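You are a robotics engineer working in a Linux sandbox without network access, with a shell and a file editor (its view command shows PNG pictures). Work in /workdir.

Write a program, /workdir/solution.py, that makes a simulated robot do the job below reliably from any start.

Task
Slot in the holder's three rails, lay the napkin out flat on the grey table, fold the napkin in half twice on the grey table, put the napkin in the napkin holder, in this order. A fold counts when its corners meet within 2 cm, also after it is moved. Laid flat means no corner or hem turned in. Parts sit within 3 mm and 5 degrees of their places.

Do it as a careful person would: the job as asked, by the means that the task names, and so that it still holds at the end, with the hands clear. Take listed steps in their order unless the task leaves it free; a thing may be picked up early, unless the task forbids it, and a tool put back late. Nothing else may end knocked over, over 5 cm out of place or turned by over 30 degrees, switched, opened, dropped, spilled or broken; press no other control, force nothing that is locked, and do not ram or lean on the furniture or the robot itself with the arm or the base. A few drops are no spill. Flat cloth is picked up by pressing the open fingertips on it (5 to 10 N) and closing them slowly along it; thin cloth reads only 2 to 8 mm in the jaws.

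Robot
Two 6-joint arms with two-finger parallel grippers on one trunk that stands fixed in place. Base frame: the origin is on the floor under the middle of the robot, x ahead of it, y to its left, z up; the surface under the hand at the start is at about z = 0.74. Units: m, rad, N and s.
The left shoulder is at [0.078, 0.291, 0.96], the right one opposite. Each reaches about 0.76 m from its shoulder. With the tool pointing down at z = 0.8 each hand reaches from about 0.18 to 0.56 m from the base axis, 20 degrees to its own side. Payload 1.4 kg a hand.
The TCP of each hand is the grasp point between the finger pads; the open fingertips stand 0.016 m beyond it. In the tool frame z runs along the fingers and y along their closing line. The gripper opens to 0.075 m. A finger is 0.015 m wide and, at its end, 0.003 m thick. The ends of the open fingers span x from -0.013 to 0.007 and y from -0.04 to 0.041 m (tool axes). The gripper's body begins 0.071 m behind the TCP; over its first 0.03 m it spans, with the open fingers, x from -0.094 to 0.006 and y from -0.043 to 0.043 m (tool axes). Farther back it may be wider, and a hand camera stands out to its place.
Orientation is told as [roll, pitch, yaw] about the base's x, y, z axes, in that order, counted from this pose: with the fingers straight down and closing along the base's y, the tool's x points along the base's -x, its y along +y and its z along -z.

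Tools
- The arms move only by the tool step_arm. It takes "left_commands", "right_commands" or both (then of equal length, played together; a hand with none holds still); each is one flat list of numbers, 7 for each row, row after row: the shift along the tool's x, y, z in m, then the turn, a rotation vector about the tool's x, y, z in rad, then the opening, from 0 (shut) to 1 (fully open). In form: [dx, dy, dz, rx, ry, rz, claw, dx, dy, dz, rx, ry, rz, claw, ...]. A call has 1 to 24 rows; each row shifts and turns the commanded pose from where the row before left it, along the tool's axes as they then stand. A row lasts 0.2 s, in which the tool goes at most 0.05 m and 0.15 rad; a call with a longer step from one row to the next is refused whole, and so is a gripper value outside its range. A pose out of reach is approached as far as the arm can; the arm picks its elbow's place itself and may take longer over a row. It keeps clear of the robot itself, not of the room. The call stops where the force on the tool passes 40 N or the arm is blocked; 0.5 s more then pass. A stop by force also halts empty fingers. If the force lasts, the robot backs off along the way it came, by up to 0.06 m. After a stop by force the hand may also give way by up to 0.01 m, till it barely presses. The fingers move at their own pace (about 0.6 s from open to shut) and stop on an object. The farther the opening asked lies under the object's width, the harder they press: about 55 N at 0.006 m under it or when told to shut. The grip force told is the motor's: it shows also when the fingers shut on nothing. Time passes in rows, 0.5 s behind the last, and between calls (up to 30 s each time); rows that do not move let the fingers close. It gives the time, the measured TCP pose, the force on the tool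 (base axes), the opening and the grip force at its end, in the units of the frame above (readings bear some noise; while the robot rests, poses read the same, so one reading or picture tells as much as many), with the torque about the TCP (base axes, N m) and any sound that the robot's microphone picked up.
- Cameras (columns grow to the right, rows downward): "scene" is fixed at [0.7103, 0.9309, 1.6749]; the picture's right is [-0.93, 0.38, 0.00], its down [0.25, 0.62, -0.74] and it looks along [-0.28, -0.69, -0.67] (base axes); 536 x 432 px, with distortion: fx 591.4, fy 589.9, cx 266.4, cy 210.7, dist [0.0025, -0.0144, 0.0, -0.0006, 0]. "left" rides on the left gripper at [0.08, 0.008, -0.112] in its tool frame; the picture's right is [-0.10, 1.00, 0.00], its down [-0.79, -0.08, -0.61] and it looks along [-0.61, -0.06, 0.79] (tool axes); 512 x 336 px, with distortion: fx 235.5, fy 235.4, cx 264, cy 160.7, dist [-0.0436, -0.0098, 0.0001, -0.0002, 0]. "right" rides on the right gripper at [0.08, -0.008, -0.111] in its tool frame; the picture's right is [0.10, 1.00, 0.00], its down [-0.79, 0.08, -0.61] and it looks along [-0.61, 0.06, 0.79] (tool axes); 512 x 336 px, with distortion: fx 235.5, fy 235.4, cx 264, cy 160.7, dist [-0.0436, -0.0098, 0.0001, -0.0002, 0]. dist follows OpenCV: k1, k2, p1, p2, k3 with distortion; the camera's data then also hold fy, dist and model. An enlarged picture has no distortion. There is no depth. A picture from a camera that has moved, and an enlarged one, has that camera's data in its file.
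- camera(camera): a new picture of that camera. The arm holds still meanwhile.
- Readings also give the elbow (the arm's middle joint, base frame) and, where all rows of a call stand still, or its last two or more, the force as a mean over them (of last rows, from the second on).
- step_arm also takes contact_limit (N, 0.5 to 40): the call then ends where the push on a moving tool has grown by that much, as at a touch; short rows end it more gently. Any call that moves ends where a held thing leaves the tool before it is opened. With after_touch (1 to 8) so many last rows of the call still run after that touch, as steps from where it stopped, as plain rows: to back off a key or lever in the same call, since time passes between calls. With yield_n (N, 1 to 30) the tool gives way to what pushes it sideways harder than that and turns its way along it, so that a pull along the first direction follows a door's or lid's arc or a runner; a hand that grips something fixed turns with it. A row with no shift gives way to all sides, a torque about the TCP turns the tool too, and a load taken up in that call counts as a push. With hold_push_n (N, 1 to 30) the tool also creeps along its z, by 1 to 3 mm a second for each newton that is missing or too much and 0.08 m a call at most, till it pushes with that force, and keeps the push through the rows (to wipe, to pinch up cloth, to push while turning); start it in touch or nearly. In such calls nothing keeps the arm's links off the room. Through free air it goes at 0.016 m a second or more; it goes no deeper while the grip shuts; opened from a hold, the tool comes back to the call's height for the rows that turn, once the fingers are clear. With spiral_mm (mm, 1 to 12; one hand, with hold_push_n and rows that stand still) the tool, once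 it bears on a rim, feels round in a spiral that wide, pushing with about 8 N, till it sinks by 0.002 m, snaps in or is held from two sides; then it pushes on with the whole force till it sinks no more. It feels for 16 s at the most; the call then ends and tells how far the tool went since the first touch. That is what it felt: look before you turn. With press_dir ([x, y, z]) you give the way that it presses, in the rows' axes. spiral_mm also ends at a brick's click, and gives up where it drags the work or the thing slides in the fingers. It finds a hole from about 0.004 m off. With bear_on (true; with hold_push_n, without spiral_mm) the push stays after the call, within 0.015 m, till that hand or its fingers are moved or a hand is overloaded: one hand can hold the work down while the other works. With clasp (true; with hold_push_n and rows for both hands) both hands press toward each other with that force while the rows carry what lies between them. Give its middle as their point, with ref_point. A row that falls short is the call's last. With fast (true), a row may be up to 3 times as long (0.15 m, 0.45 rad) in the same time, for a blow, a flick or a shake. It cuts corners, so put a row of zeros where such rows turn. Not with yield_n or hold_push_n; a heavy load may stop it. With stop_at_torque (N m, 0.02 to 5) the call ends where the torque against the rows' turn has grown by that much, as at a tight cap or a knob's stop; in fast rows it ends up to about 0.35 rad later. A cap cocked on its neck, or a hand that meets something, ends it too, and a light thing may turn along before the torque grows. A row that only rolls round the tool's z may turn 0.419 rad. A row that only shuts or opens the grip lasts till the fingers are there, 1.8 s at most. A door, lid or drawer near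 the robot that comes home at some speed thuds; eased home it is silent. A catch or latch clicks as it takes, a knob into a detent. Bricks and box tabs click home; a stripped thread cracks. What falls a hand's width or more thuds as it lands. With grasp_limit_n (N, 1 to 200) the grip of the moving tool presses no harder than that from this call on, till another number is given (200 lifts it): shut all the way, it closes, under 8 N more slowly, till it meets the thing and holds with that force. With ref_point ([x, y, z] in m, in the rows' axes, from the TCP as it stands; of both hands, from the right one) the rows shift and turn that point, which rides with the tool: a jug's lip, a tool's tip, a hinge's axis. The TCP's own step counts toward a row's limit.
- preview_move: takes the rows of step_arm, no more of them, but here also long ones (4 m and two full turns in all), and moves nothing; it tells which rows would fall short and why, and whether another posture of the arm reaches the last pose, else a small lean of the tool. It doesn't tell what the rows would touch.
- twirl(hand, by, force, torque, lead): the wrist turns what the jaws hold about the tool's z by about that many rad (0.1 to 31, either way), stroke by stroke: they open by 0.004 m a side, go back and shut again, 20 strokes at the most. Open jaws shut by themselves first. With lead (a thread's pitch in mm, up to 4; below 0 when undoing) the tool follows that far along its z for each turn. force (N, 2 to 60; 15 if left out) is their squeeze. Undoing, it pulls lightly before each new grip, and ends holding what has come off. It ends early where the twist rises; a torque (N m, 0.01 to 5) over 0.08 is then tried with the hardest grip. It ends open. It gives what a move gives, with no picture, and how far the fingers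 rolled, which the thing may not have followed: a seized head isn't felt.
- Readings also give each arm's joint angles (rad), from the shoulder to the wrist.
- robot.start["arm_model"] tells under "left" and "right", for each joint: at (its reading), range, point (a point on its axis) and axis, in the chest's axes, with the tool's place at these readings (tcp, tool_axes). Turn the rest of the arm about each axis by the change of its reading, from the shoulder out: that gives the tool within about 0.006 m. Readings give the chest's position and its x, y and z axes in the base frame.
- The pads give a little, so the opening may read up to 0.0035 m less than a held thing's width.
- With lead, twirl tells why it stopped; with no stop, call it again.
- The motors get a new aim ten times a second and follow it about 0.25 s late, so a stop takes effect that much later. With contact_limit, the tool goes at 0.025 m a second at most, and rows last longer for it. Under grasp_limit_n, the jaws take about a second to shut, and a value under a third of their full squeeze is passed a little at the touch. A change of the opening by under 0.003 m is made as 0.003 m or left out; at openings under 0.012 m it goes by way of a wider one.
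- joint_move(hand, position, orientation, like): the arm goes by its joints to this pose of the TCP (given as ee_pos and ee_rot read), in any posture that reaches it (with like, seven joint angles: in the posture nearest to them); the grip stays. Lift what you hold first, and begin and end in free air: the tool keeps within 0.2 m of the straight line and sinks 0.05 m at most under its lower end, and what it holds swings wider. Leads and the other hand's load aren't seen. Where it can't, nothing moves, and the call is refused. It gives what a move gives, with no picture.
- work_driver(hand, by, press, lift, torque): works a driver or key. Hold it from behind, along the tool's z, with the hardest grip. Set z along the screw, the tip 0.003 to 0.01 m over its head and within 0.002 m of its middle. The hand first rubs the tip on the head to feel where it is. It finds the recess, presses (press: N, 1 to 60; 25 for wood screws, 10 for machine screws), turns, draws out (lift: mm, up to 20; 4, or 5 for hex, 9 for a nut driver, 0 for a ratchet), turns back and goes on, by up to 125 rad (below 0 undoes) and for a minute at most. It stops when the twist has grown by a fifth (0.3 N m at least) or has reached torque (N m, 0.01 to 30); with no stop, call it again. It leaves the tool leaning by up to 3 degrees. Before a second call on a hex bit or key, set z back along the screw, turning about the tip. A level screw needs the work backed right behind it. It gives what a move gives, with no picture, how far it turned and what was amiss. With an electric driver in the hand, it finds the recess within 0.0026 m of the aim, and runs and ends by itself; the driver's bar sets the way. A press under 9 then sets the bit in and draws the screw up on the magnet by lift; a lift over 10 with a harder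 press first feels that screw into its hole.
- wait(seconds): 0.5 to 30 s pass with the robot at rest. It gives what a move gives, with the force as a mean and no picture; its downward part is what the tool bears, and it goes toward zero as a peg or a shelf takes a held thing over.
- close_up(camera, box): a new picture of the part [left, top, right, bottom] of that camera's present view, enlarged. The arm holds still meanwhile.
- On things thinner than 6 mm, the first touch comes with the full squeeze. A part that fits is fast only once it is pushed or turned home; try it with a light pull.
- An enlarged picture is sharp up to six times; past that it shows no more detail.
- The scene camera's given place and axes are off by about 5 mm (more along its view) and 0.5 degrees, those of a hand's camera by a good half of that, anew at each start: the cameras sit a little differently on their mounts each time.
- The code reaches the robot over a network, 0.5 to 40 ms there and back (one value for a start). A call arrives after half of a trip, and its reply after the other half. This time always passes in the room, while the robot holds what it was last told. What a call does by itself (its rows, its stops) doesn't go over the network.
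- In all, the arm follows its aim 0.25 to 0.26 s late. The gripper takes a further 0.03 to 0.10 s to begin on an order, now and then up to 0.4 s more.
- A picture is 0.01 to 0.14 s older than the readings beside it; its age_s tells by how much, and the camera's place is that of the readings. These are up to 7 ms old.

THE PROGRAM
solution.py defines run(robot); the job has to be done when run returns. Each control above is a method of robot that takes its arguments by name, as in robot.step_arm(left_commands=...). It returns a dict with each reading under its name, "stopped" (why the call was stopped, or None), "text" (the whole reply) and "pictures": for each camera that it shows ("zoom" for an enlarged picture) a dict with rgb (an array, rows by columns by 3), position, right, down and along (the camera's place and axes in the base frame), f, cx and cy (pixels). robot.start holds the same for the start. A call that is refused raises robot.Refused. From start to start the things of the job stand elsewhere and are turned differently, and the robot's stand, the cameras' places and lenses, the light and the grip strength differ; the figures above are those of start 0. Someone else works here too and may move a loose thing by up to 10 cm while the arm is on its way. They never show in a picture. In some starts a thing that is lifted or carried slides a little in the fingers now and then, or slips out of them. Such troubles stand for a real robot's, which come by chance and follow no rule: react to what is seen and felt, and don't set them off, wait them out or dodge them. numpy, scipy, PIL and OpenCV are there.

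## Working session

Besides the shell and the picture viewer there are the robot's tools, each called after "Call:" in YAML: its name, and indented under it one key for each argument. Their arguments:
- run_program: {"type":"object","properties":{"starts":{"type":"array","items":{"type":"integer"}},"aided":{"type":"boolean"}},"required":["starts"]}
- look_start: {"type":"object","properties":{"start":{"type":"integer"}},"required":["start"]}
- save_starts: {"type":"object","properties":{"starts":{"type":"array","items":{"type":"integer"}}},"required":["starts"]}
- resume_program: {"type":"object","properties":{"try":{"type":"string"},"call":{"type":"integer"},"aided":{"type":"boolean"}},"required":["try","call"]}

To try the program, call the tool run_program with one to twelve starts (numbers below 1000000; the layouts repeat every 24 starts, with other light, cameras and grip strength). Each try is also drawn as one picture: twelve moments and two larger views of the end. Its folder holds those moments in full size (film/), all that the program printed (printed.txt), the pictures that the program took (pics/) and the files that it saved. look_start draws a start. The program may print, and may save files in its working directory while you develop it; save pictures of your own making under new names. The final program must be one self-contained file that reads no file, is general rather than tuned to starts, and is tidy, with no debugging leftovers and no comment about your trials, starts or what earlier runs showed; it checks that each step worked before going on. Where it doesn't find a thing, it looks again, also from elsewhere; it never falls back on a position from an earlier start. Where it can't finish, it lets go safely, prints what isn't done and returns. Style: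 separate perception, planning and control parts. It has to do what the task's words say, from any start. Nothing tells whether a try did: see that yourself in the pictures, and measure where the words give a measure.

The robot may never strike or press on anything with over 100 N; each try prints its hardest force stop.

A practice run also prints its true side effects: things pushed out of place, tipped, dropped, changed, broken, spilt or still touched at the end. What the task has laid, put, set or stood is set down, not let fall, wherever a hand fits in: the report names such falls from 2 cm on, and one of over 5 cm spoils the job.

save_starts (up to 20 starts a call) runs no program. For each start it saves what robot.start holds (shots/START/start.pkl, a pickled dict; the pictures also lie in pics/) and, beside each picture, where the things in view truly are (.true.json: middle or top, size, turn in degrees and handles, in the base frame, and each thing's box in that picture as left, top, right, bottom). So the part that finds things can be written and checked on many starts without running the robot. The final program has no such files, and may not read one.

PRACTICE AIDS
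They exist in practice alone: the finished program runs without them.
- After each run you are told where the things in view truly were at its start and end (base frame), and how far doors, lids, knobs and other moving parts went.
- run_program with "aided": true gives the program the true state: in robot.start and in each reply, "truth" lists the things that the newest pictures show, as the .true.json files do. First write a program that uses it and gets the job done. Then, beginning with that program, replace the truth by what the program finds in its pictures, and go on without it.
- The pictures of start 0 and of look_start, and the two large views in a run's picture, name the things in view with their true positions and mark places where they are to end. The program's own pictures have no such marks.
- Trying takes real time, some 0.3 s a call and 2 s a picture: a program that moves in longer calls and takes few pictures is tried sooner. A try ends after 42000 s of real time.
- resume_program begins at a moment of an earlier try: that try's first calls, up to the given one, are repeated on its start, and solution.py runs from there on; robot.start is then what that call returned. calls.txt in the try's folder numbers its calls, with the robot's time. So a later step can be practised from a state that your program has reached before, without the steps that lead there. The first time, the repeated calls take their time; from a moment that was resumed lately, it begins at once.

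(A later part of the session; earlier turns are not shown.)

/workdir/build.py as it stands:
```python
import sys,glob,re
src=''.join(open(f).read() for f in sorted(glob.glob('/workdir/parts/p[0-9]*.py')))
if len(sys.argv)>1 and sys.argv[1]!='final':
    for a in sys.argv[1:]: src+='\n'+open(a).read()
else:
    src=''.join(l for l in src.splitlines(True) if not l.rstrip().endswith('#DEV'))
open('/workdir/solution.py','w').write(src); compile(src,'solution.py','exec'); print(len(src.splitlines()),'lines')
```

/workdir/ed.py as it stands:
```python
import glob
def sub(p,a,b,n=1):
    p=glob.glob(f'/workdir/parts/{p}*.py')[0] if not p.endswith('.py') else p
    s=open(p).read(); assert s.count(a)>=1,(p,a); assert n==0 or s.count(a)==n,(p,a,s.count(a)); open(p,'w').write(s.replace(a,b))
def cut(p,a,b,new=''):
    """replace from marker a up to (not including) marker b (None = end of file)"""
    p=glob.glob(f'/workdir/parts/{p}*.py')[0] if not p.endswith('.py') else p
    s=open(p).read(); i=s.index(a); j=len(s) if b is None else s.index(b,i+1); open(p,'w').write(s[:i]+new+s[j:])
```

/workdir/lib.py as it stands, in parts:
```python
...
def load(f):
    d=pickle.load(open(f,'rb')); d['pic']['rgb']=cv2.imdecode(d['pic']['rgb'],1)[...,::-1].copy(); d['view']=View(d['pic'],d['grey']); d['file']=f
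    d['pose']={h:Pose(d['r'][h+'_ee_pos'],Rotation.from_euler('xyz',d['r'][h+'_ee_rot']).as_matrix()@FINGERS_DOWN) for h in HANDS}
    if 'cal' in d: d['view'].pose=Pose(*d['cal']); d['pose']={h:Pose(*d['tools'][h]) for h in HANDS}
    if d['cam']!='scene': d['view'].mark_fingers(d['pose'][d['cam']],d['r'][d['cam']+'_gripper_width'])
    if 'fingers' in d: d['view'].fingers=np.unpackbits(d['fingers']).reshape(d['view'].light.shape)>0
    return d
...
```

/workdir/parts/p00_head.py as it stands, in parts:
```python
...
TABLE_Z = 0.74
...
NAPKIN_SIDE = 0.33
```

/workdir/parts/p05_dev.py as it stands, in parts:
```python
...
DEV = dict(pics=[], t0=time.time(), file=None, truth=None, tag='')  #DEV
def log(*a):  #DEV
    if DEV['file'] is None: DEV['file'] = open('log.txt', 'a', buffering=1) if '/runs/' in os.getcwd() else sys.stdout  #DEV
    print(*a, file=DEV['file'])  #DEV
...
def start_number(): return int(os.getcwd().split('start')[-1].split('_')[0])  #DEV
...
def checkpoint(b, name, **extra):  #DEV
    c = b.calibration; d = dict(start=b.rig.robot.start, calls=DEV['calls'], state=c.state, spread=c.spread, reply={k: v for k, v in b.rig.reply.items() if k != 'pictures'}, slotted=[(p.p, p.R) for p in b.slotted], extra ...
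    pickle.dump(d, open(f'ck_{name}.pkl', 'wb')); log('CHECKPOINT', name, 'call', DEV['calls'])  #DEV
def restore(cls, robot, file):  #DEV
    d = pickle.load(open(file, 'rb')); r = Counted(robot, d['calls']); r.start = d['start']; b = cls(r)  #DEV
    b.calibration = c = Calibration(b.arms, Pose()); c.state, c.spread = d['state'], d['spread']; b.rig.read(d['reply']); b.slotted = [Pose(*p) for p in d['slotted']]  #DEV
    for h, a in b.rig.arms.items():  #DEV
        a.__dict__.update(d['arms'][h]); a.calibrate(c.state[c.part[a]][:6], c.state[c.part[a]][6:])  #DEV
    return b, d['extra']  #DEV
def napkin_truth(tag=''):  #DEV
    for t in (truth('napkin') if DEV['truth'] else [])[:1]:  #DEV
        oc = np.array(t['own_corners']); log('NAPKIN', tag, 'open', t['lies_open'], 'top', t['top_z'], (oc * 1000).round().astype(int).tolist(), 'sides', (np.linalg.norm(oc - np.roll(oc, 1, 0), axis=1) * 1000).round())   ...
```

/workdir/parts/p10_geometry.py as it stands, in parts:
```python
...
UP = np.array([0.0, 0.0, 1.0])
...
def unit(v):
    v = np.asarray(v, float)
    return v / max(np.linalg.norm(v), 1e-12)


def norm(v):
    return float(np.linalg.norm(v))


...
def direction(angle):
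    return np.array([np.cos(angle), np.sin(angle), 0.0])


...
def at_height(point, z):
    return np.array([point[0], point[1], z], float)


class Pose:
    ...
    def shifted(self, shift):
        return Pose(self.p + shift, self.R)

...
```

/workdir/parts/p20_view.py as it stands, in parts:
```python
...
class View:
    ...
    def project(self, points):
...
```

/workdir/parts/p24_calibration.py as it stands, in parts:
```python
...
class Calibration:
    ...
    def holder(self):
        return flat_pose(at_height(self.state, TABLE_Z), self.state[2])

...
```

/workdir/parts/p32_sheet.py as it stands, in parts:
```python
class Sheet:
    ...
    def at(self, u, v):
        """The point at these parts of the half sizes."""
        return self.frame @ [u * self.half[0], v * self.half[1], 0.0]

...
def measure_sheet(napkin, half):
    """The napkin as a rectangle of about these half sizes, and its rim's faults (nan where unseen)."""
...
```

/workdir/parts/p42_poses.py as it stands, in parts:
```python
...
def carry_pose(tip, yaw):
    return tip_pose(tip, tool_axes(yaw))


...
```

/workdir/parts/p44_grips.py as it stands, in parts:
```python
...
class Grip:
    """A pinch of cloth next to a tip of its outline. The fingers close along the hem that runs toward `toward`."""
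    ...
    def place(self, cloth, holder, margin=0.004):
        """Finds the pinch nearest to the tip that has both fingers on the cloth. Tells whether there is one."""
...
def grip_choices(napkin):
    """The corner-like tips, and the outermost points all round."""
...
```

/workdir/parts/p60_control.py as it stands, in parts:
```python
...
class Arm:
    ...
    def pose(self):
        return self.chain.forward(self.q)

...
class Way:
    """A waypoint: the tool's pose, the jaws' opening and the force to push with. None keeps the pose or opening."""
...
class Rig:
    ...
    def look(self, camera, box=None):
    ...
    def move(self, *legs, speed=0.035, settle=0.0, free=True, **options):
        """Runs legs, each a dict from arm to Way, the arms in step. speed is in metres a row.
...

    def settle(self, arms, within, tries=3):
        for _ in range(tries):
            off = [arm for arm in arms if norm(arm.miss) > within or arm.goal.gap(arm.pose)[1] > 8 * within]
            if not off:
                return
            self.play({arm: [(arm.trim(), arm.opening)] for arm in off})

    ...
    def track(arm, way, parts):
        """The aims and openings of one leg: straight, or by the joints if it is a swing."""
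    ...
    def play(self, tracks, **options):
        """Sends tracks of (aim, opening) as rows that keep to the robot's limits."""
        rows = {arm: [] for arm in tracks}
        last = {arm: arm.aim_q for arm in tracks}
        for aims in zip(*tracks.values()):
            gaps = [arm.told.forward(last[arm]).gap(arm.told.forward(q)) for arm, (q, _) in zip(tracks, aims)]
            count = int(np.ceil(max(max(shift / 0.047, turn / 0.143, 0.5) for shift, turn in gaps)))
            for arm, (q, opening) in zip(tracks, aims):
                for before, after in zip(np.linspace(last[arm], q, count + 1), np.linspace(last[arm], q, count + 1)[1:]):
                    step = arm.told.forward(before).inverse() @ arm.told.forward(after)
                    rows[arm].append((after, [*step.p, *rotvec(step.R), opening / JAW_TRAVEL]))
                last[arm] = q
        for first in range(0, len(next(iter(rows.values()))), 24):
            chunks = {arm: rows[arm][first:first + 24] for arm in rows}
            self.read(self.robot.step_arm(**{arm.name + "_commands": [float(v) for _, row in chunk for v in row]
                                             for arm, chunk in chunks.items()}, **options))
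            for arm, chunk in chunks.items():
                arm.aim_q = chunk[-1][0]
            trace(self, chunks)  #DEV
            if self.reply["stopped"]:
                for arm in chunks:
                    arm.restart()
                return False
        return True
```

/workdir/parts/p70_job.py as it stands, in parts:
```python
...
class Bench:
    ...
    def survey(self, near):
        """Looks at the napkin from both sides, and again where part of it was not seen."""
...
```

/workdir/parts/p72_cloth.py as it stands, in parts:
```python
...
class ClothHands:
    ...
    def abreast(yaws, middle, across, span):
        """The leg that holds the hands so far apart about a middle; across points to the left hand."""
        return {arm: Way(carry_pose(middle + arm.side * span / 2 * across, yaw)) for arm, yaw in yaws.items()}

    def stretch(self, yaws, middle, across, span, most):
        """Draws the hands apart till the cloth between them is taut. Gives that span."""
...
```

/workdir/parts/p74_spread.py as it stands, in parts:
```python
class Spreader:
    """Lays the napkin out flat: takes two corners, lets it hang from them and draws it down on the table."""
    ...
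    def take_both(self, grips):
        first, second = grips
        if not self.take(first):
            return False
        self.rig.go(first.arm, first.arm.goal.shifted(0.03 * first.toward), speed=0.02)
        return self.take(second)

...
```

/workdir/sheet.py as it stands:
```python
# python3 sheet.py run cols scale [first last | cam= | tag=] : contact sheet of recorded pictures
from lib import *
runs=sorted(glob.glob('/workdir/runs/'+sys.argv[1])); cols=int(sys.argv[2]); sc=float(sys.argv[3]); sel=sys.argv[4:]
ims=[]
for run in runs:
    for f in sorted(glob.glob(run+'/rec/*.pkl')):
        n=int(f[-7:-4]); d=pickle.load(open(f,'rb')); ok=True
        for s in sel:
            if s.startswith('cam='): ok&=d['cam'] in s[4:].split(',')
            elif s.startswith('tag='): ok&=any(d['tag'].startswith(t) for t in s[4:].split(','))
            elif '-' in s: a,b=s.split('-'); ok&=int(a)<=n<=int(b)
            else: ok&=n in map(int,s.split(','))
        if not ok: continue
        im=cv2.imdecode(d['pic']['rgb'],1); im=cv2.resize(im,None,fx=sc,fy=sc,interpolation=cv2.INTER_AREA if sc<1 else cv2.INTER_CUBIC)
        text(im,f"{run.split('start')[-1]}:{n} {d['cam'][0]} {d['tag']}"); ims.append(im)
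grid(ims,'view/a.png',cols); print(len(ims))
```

View /workdir/view/a.png

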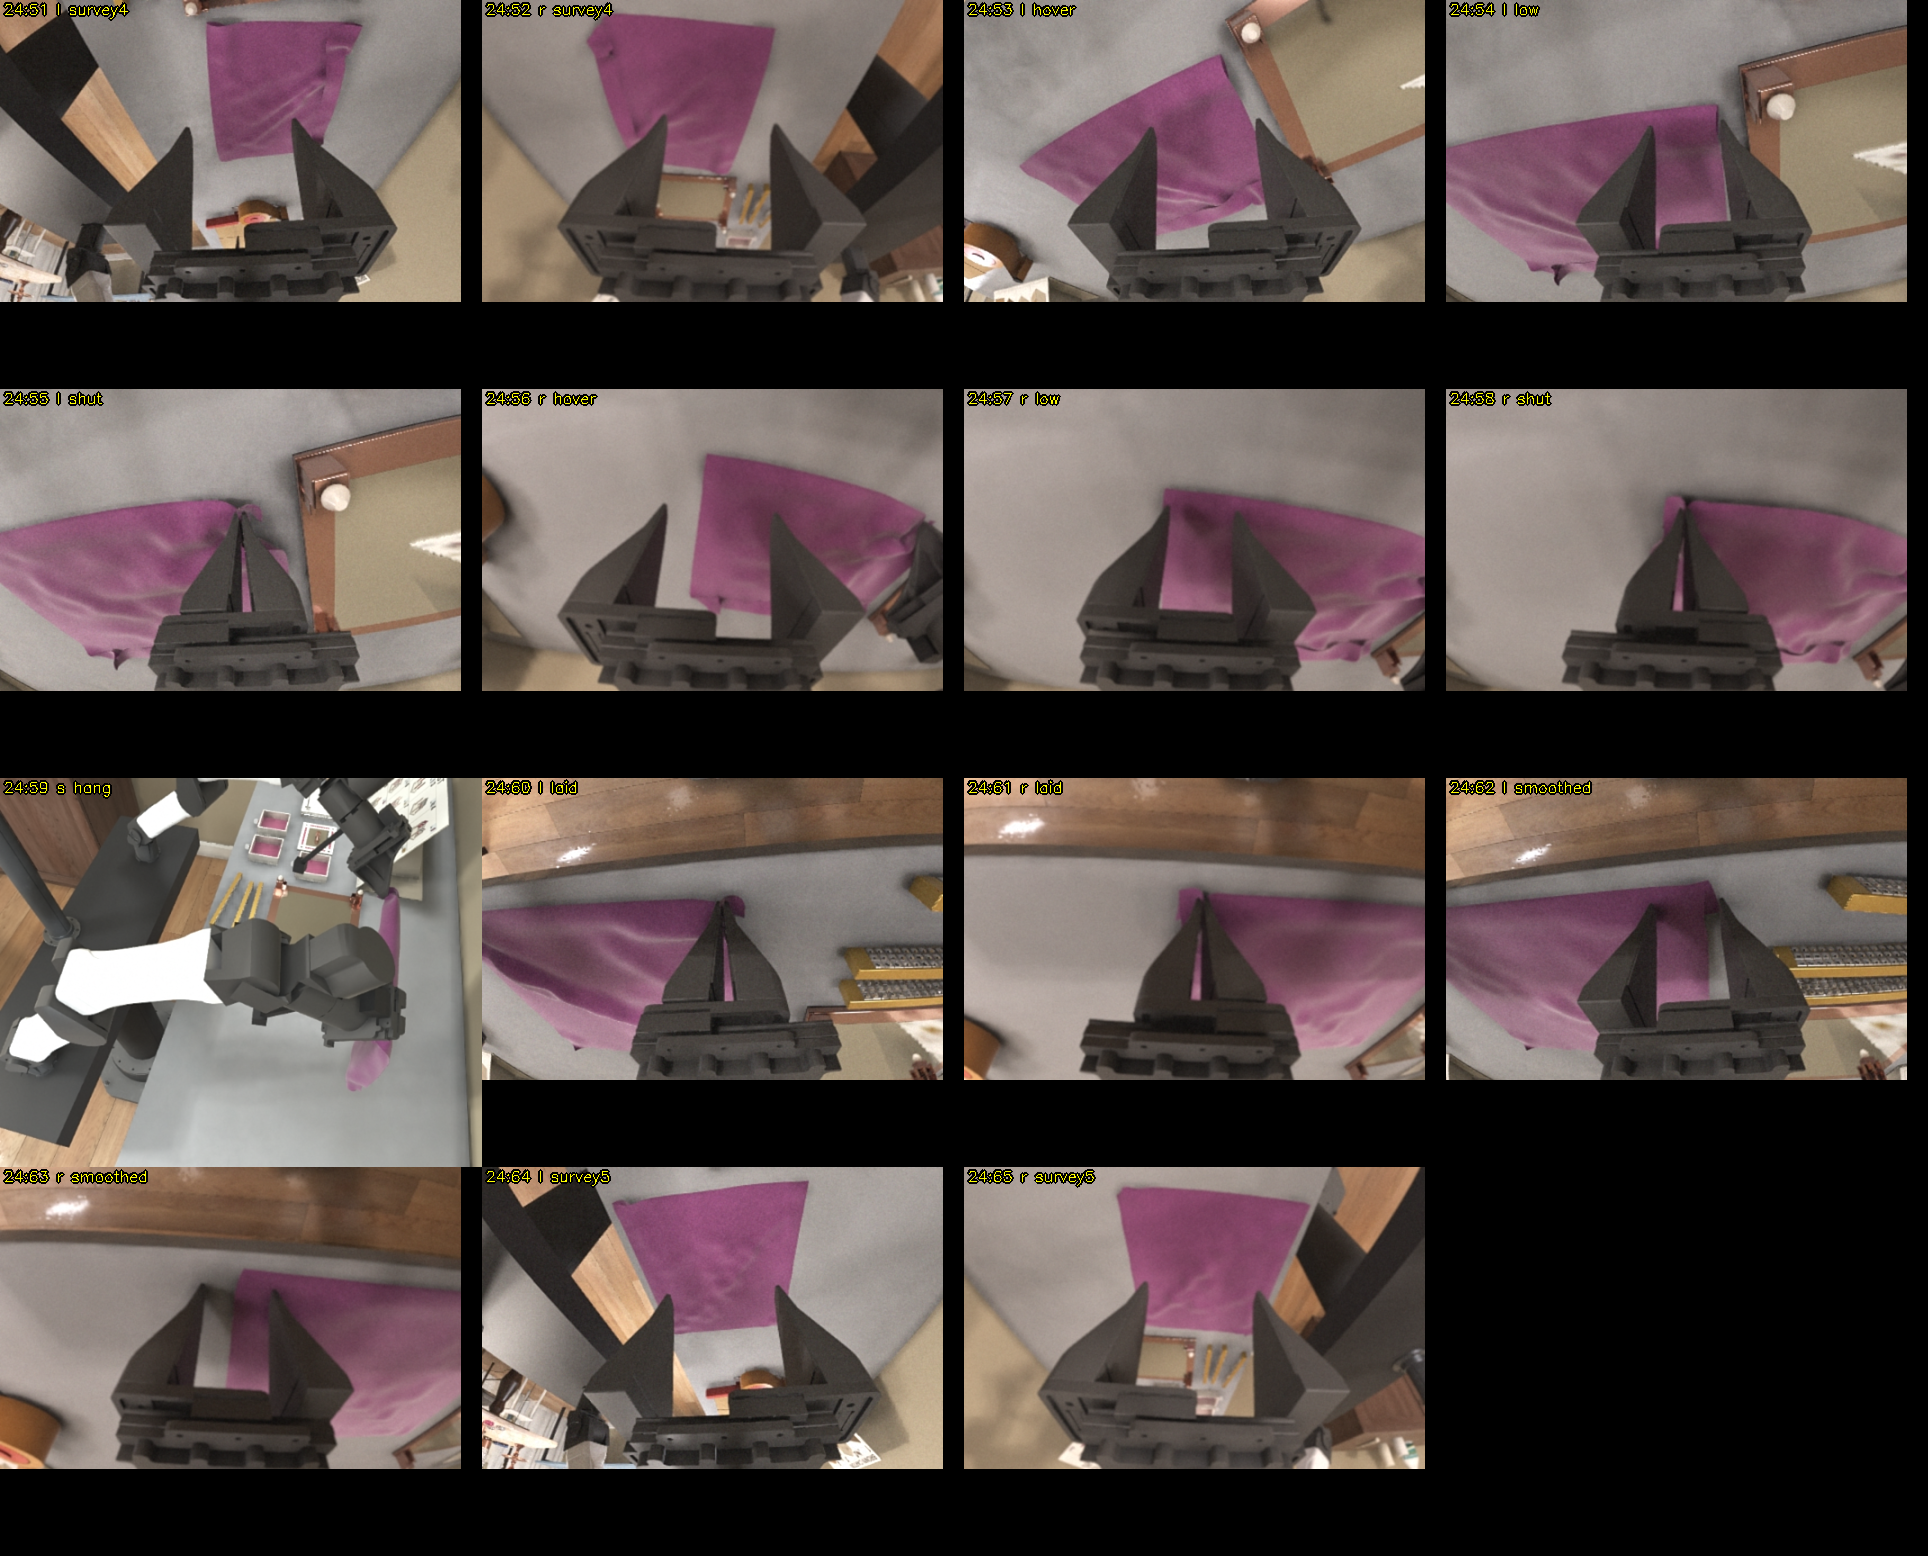

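```bash
cd /workdir
python3 - <<'E'
from ed import *
sub('p60','''            count = int(np.ceil(max(max(shift / 0.047, turn / 0.143, 0.5) for shift, turn in gaps)))''','''            count = int(np.ceil(max(max(shift / 0.047, turn / 0.143, 0.5) for shift, turn in gaps) / (3 if options.get("fast") else 1)))''')
sub('p60','''    def settle(self, arms, within, tries=3):''','''    def shake(self, arms, shifts):
        """Jerks the arms through these shifts from where they are, one a row."""
        tracks = {}
        for arm in arms:
            home = arm.goal
            tracks[arm] = [row for shift in shifts for row in self.track(arm, Way(home.shifted(shift)), [1.0])]
        return self.play(tracks, fast=True)

    def settle(self, arms, within, tries=3):''')
E
grep CHECKPOINT runs/017_start{24,30,31,44}/log.txt
cat > exp.py <<'E'
def run(robot):
    DEV['limit']=900; k=start_number(); ck={24:'r2',30:'r3'}[k]
    b,ex=restore(Bench,robot,f'/workdir/runs/017_start{k}/ck_{ck}.pkl'); rig=b.rig; sp=Spreader(b); hands=sp.hands
    DEV['tag']='survey0'; n=b.survey(ex['near']); napkin_truth('begin')
    sheet,faults=measure_sheet(n,[NAPKIN_SIDE/2]*2)
    cs=grip_choices(n); one,two=[min(cs,key=lambda c:norm(c.point-sheet.at(-1,v))) for v in (1,-1)]; line=unit(two.point-one.point)
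    for c,v in ((one,1),(two,-1)):
        if c.flaw>2.1: c.flaw=2.0; c.hems=(sheet.frame.R[:,0],-v*sheet.frame.R[:,1]); c.inward=unit(sum(c.hems))
    g=[Grip(rig.left,one,line),Grip(rig.right,two,-line)]; [x.place(n.mask,b.holder) for x in g]
    log('took',sp.take_both(g))
    yaws={a:0.0 for a in b.arms}; across=direction(np.pi/2); span=min(norm(rig.left.tip-rig.right.tip),.22)
    top=np.array([.45,b.holder.p[1]-.32,TABLE_Z+.39])
    rig.move({a:Way(carry_pose(at_height(a.tip,TABLE_Z+.13),0)) for a in b.arms},hands.abreast(yaws,top,across,span),speed=.03)
    span=hands.stretch(yaws,top,across,span,.4); rig.move(hands.abreast(yaws,top,across,span))
    def see(t):
        DEV['tag']=t; v=rig.look('scene'); napkin_truth(t); c=v.project(top-.17*UP); r=v.focal[0]*.28/norm(top-v.pose.p)
        box=np.r_[np.clip(c-r,0,v.size),np.clip(c+r,0,v.size)]; rig.look('scene',box); log('widths',rig.left.width,rig.right.width)
    see('hang'); checkpoint(b,'hang',top=top,span=span)
    X=direction(0)
    for t,sh in (('x2',[.04*X,-.04*X]*3+[0*X]),('z2',[-.06*UP,0*UP]*3),('x4',[.05*X,.05*X,-.05*X,-.05*X]*2+[0*X]),('x2big',[.07*X,-.07*X]*3+[0*X])):
        rig.shake(b.arms,sh); rig.robot.wait(seconds=1.0); see(t)
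E
python3 build.py exp.py
```

```text
runs/017_start24/log.txt:CHECKPOINT r0 call 28
runs/017_start24/log.txt:CHECKPOINT r1 call 62
runs/017_start24/log.txt:CHECKPOINT r2 call 102
runs/017_start24/log.txt:CHECKPOINT r3 call 108
runs/017_start24/log.txt:CHECKPOINT r4 call 157
runs/017_start24/log.txt:CHECKPOINT r5 call 196
runs/017_start30/log.txt:CHECKPOINT r0 call 28
runs/017_start30/log.txt:CHECKPOINT r1 call 69
runs/017_start30/log.txt:CHECKPOINT r2 call 103
runs/017_start30/log.txt:CHECKPOINT r3 call 134
runs/017_start30/log.txt:CHECKPOINT r4 call 171
runs/017_start30/log.txt:CHECKPOINT r5 call 229
runs/017_start31/log.txt:CHECKPOINT r0 call 28
runs/017_start31/log.txt:CHECKPOINT r1 call 60
runs/017_start31/log.txt:CHECKPOINT r2 call 82
runs/017_start31/log.txt:CHECKPOINT r3 call 129
runs/017_start31/log.txt:CHECKPOINT r4 call 163
runs/017_start31/log.txt:CHECKPOINT r5 call 218
runs/017_start44/log.txt:CHECKPOINT r0 call 28
runs/017_start44/log.txt:CHECKPOINT r1 call 66
runs/017_start44/log.txt:CHECKPOINT r2 call 102
runs/017_start44/log.txt:CHECKPOINT r3 call 109
runs/017_start44/log.txt:CHECKPOINT r4 call 115
runs/017_start44/log.txt:CHECKPOINT r5 call 121
1460 lines
```

Call:
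resume_program:
  try: "017_start24"
  call: 102
  aided: true

```text
start 24: the program did not end by itself; ended at 193 s after 26 calls; force stops 0; side effects: napkin is still touched; picture: runs/018_start24/film.png
truly, at the start (base frame, m): rhinestone rail middle [0.286, 0.281, 0.752], turned -99.0 degrees; rhinestone rail middle [0.338, 0.253, 0.752], turned 87.0 degrees; rhinestone rail middle [0.372, 0.257, 0.752], turned -89.0 degrees; napkin middle [0.458, -0.135, 0.755], its own corners [[0.472, -0.083, 0.741], [0.554, -0.101, 0.756], [0.523, -0.224, 0.741], [0.333, -0.131, 0.741]], 37% lying open; grey table top [0.595, -0.02, 0.74], turned -90.0 degrees; napkin holder top [0.54, 0.255, 0.748], turned -90.0 degrees; napkin holder middle [0.54, 0.255, 0.766], turned -90.0 degrees; little drawer middle [0.344, 0.505, 0.755], turned -90.0 degrees; little drawer middle [0.499, 0.465, 0.755], turned -90.0 degrees
truly, at the end (base frame, m): rhinestone rail middle [0.338, 0.253, 0.752], turned 87.0 degrees; rhinestone rail middle [0.372, 0.257, 0.752], turned -89.0 degrees; napkin middle [0.461, -0.084, 0.995], its own corners [[0.435, 0.046, 1.12], [0.473, 0.044, 0.823], [0.46, -0.26, 0.89], [0.446, -0.172, 1.131]], 20% lying open; grey table top [0.595, -0.02, 0.74], turned -90.0 degrees; napkin holder top [0.54, 0.255, 0.748], turned -90.0 degrees
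truly, parts that move: brown carton left bottom flap turns from 90 (shut) to 0 (open) degrees: 0 at the start, 0 to 0 on the way, 0 at the end; brown carton front bottom flap turns from 90 (shut) to 0 (open) degrees: 0 at the start, 0 to 0 on the way, 0 at the end; brown carton left wall turns from 90 (shut) to 0 (open) degrees: 2 at the start, 2 to 2 on the way, 2 at the end; brown carton left top flap turns from 90 (shut) to 0 (open) degrees: 0 at the start, 0 to 0 on the way, 0 at the end
Traceback (most recent call last):
  File "solution.py", line 1452, in run
    rig.move({a:Way(carry_pose(at_height(a.tip,TABLE_Z+.13),0)) for a in b.arms},hands.abreast(yaws,top,across,span),speed=.03)
    ~~~~~~~~^^^^^^^^^^^^^^^^^^^^^^^^^^^^^^^^^^^^^^^^^^^^^^^^^^^^^^^^^^^^^^^^^^^^^^^^^^^^^^^^^^^^^^^^^^^^^^^^^^^^^^^^^^^^^^^^^^^
  File "solution.py", line 1086, in move
    done = self.play(tracks, **options)
  File "solution.py", line 1161, in play
    trace(self, chunks)  #DEV
    ~~~~~^^^^^^^^^^^^^^
  File "solution.py", line 46, in trace
    watch()  #DEV
    ~~~~~^^
  File "solution.py", line 54, in watch
    if '/runs/' in os.getcwd() and time.time() - DEV['t0'] > DEV['limit']: raise KeyboardInterrupt('watchdog')  #DEV
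                                                                           ^^^^^^^^^^^^^^^^^^^^^^^^^^^^^^^^^^^
KeyboardInterrupt: watchdog
```

```bash
cd /workdir && for d in runs/018*; do echo == $d; grep -E "NAPKIN|took|widths|FAILED|SHORT|ROUTE|TEXT|Error|CHECK" $d/log.txt | cut -c1-200 | head -60; done; python3 sheet.py '018*' 5 0.7 cam=scene
```

```text
== runs/018_start24
NAPKIN begin open 0.87 top 0.754 [[360, 77, 741], [624, 71, 741], [624, -245, 742], [371, -234, 741]] sides [311. 264. 316. 253.]
  widths {'left': 0.0014} 0.046
  widths {'right': 0.0014} 0.046
took TrueTraceback (most recent call last):
  File "/workdir/sheet.py", line 16, in <module>
    grid(ims,'view/a.png',cols); print(len(ims))
    ~~~~^^^^^^^^^^^^^^^^^^^^^^^
  File "/workdir/grid.py", line 5, in grid
    h=max(i.shape[0] for i in ims); w=max(i.shape[1] for i in ims)
ValueError: max() iterable argument is empty
```

View /workdir/view/a.png

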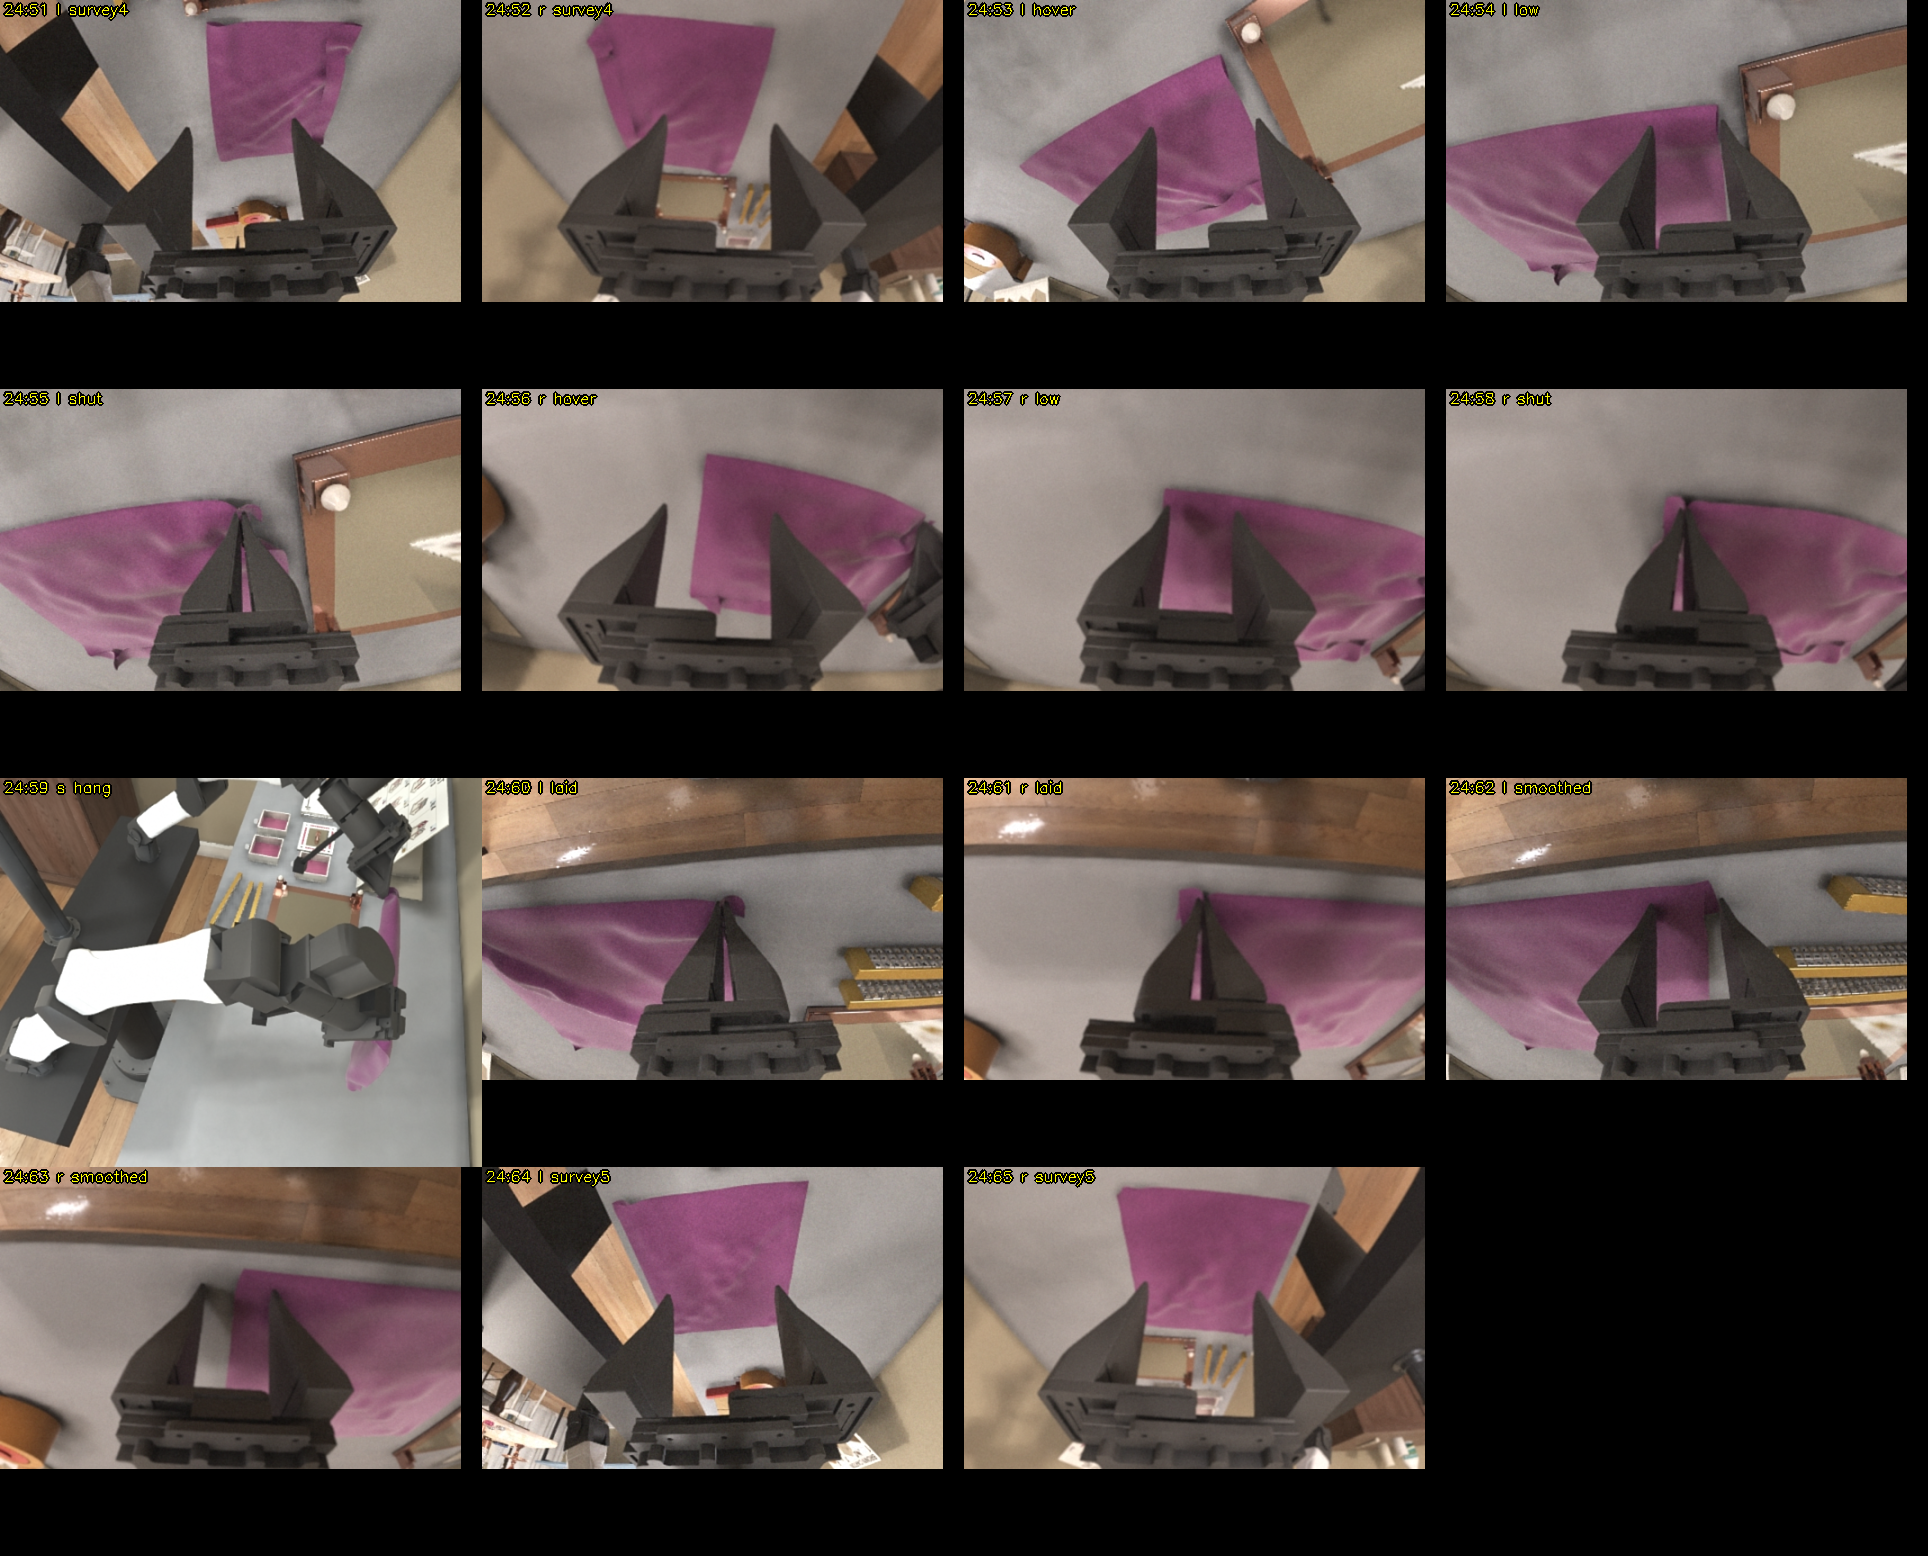

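```bash
cd /workdir && python3 - <<'E'
from ed import *
sub('p05','''    d = pickle.load(open(file, 'rb')); r = Counted''','''    DEV['t0'] = time.time(); d = pickle.load(open(file, 'rb')); r = Counted''')
E
sed -i "s#^ims=\[\]#os.system('rm -f view/a.png'); ims=[]#" sheet.py plan.py; grep -n "rm -f" sheet.py plan.py | cut -c1-80; python3 build.py exp.py; head -5 runs/018*/log.txt | cut -c1-150
```

```text
sheet.py:4:os.system('rm -f view/a.png'); ims=[]
plan.py:4:os.system('rm -f view/a.png'); ims=[]; cols=int(sys.argv[3]) if len(sy
1460 lines
  cal chi 0.0 err [0. 0. 0.]
  cal chi 0.0 err [0. 0. 0.]
    t=158.7 real=716 l n=15 tip=[478.   64.1 930.4] miss=[ 3.2  1.8 -0.4] rot=[ 0.2 -0.2  0.4] lag=[  5.  32. -33.  20. -10. -17.] F=[-9.5, 5.6, -3.1]
    t=158.7 real=716 r n=15 tip=[ 492.8 -235.3  923.1] miss=[1.6 0.2 4.3] rot=[-0.1 -0.3  0.6] lag=[ 11. -23.  -9.   1. -12. -28.] F=[8.5, -0.3, 2.0] 
  pic 0 left survey0
```

Call:
resume_program:
  try: "017_start24"
  call: 102
  aided: true

```text
start 24: the program ran to its end; ended at 216 s after 51 calls; force stops 0; side effects: napkin is still touched; picture: runs/019_start24/film.png
truly, at the start (base frame, m): rhinestone rail middle [0.286, 0.281, 0.752], turned -99.0 degrees; rhinestone rail middle [0.338, 0.253, 0.752], turned 87.0 degrees; rhinestone rail middle [0.372, 0.257, 0.752], turned -89.0 degrees; napkin middle [0.458, -0.135, 0.755], its own corners [[0.472, -0.083, 0.741], [0.554, -0.101, 0.756], [0.523, -0.224, 0.741], [0.333, -0.131, 0.741]], 37% lying open; grey table top [0.595, -0.02, 0.74], turned -90.0 degrees; napkin holder top [0.54, 0.255, 0.748], turned -90.0 degrees; napkin holder middle [0.54, 0.255, 0.766], turned -90.0 degrees; little drawer middle [0.344, 0.505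, 0.755], turned -90.0 degrees; little drawer middle [0.499, 0.465, 0.755], turned -90.0 degrees
truly, at the end (base frame, m): rhinestone rail middle [0.338, 0.253, 0.752], turned 87.0 degrees; rhinestone rail middle [0.372, 0.257, 0.752], turned -89.0 degrees; napkin middle [0.472, -0.081, 0.979], its own corners [[0.443, 0.066, 1.108], [0.535, 0.044, 0.821], [0.402, -0.188, 0.844], [0.453, -0.177, 1.103]], 16% lying open; grey table top [0.595, -0.02, 0.74], turned -90.0 degrees; napkin holder top [0.54, 0.255, 0.748], turned -90.0 degrees; napkin holder middle [0.54, 0.255, 0.766], turned -90.0 degrees
```

```bash
cd /workdir && for d in runs/019*; do echo == $d; grep -E "NAPKIN|took|widths|FAILED|SHORT|ROUTE|TEXT|Error|CHECK" $d/log.txt | cut -c1-200 | head -60; done; python3 sheet.py '019*' 5 0.6 cam=scene
```

```text
== runs/019_start24
NAPKIN begin open 0.87 top 0.754 [[360, 77, 741], [624, 71, 741], [624, -245, 742], [371, -234, 741]] sides [311. 264. 316. 253.]
    TEXT stopped in row 5 (left hand): the held thing left the tool; the commanded pose is now the measured one
  widths {'left': 0.0018} 0.046
  widths {'right': 0.0022} 0.046
took True
NAPKIN hang open 0.15 top 1.148 [[436, 63, 1120], [493, 39, 829], [428, -268, 871], [442, -179, 1118]] sides [242. 297. 317. 263.]
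widths 0.0018 0.0022
CHECKPOINT hang call 137
NAPKIN x2 open 0.15 top 1.142 [[440, 64, 1123], [501, 50, 830], [436, -253, 859], [445, -179, 1113]] sides [243. 300. 311. 265.]
widths 0.0018 0.0022
NAPKIN z2 open 0.15 top 1.148 [[437, 64, 1119], [499, 41, 827], [424, -244, 866], [448, -178, 1118]] sides [242. 299. 297. 262.]
widths 0.0018 0.0022
NAPKIN x4 open 0.12 top 1.14 [[442, 64, 1119], [451, 59, 823], [389, -191, 854], [449, -179, 1110]] sides [243. 296. 259. 263.]
widths 0.0018 0.0022
NAPKIN x2big open 0.17 top 1.133 [[443, 66, 1108], [538, 46, 820], [404, -190, 843], [453, -177, 1103]] sides [243. 304. 272. 265.]
widths 0.0018 0.0022
10
```

View /workdir/view/a.png

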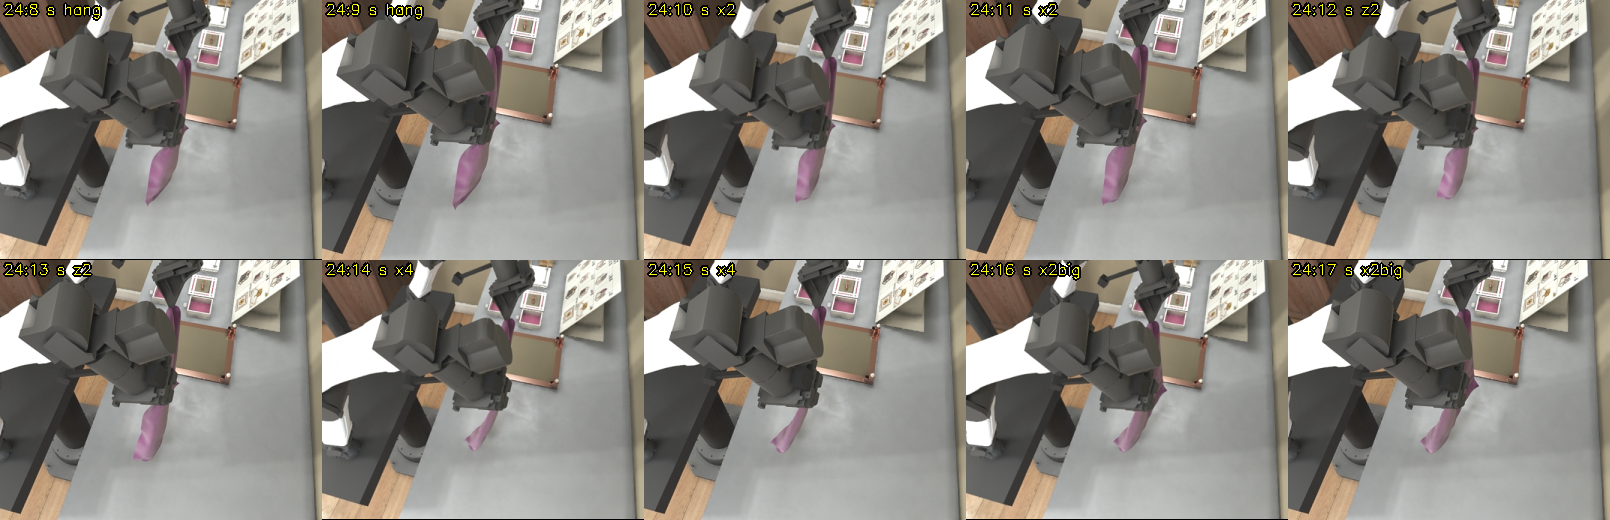

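```bash
cd /workdir && grep -E "stretch|re-aim|pressed|pic (1[3-9]|2[0-7]) " runs/017_start44/log.txt | head -34 | cut -c1-120 | tr '\n' ';'; python3 sheet.py '017_start44' 4 0.8 15-26
```

```text
  pic 13 left survey0;  pic 14 right survey0;  pic 15 left hover;  re-aim left [ 2. -2.  0.] 1.4 -> 1.2;  pic 16 left low;  pressed left [ 6.  -7.8  8.5] tilt -0.6;  pic 17 left shut;  pic 18 right hover;  re-aim right [ 2. -2.  0.] 1.5 -> 1.5;  pic 19 right low;  pressed right [-0.6  1.1 -4.3] tilt 0.1;  pic 20 right shut;  stretch 0.167 reached 0.171 0.0018 0.0022;  stretch 0.187 reached 0.188 0.0018 0.0022;  stretch 0.207 reached 0.204 0.0018 0.0022;  stretch 0.227 reached 0.209 0.0018 0.0022;  pic 21 scene hang;  pic 22 left laid;  pic 23 right laid;  pic 24 left smoothed;  pic 25 right smoothed;  pic 26 left survey1;  pic 27 right survey1;  re-aim left [-4.  1.  0.] 1.0 -> 0.9;  pressed left [ 5.4 -6.5  3.7] tilt -0.4;  re-aim right [8. 1. 0.] 1.4 -> 3.3;  pressed right [-5.6 -1.7  5.7] tilt -0.1;  stretch 0.171 reached 0.182 0.002 0.0023;  stretch 0.191 reached 0.193 0.002 0.0023;  stretch 0.211 reached 0.199 0.002 0.0023;  re-aim left [37. -4.  1.] 4.5 -> 5.1;  re-aim left [35. -9.  1.] 4.5 -> 5.1;  re-aim left [33. -9.  1.] 4.5 -> 5.7;12
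```

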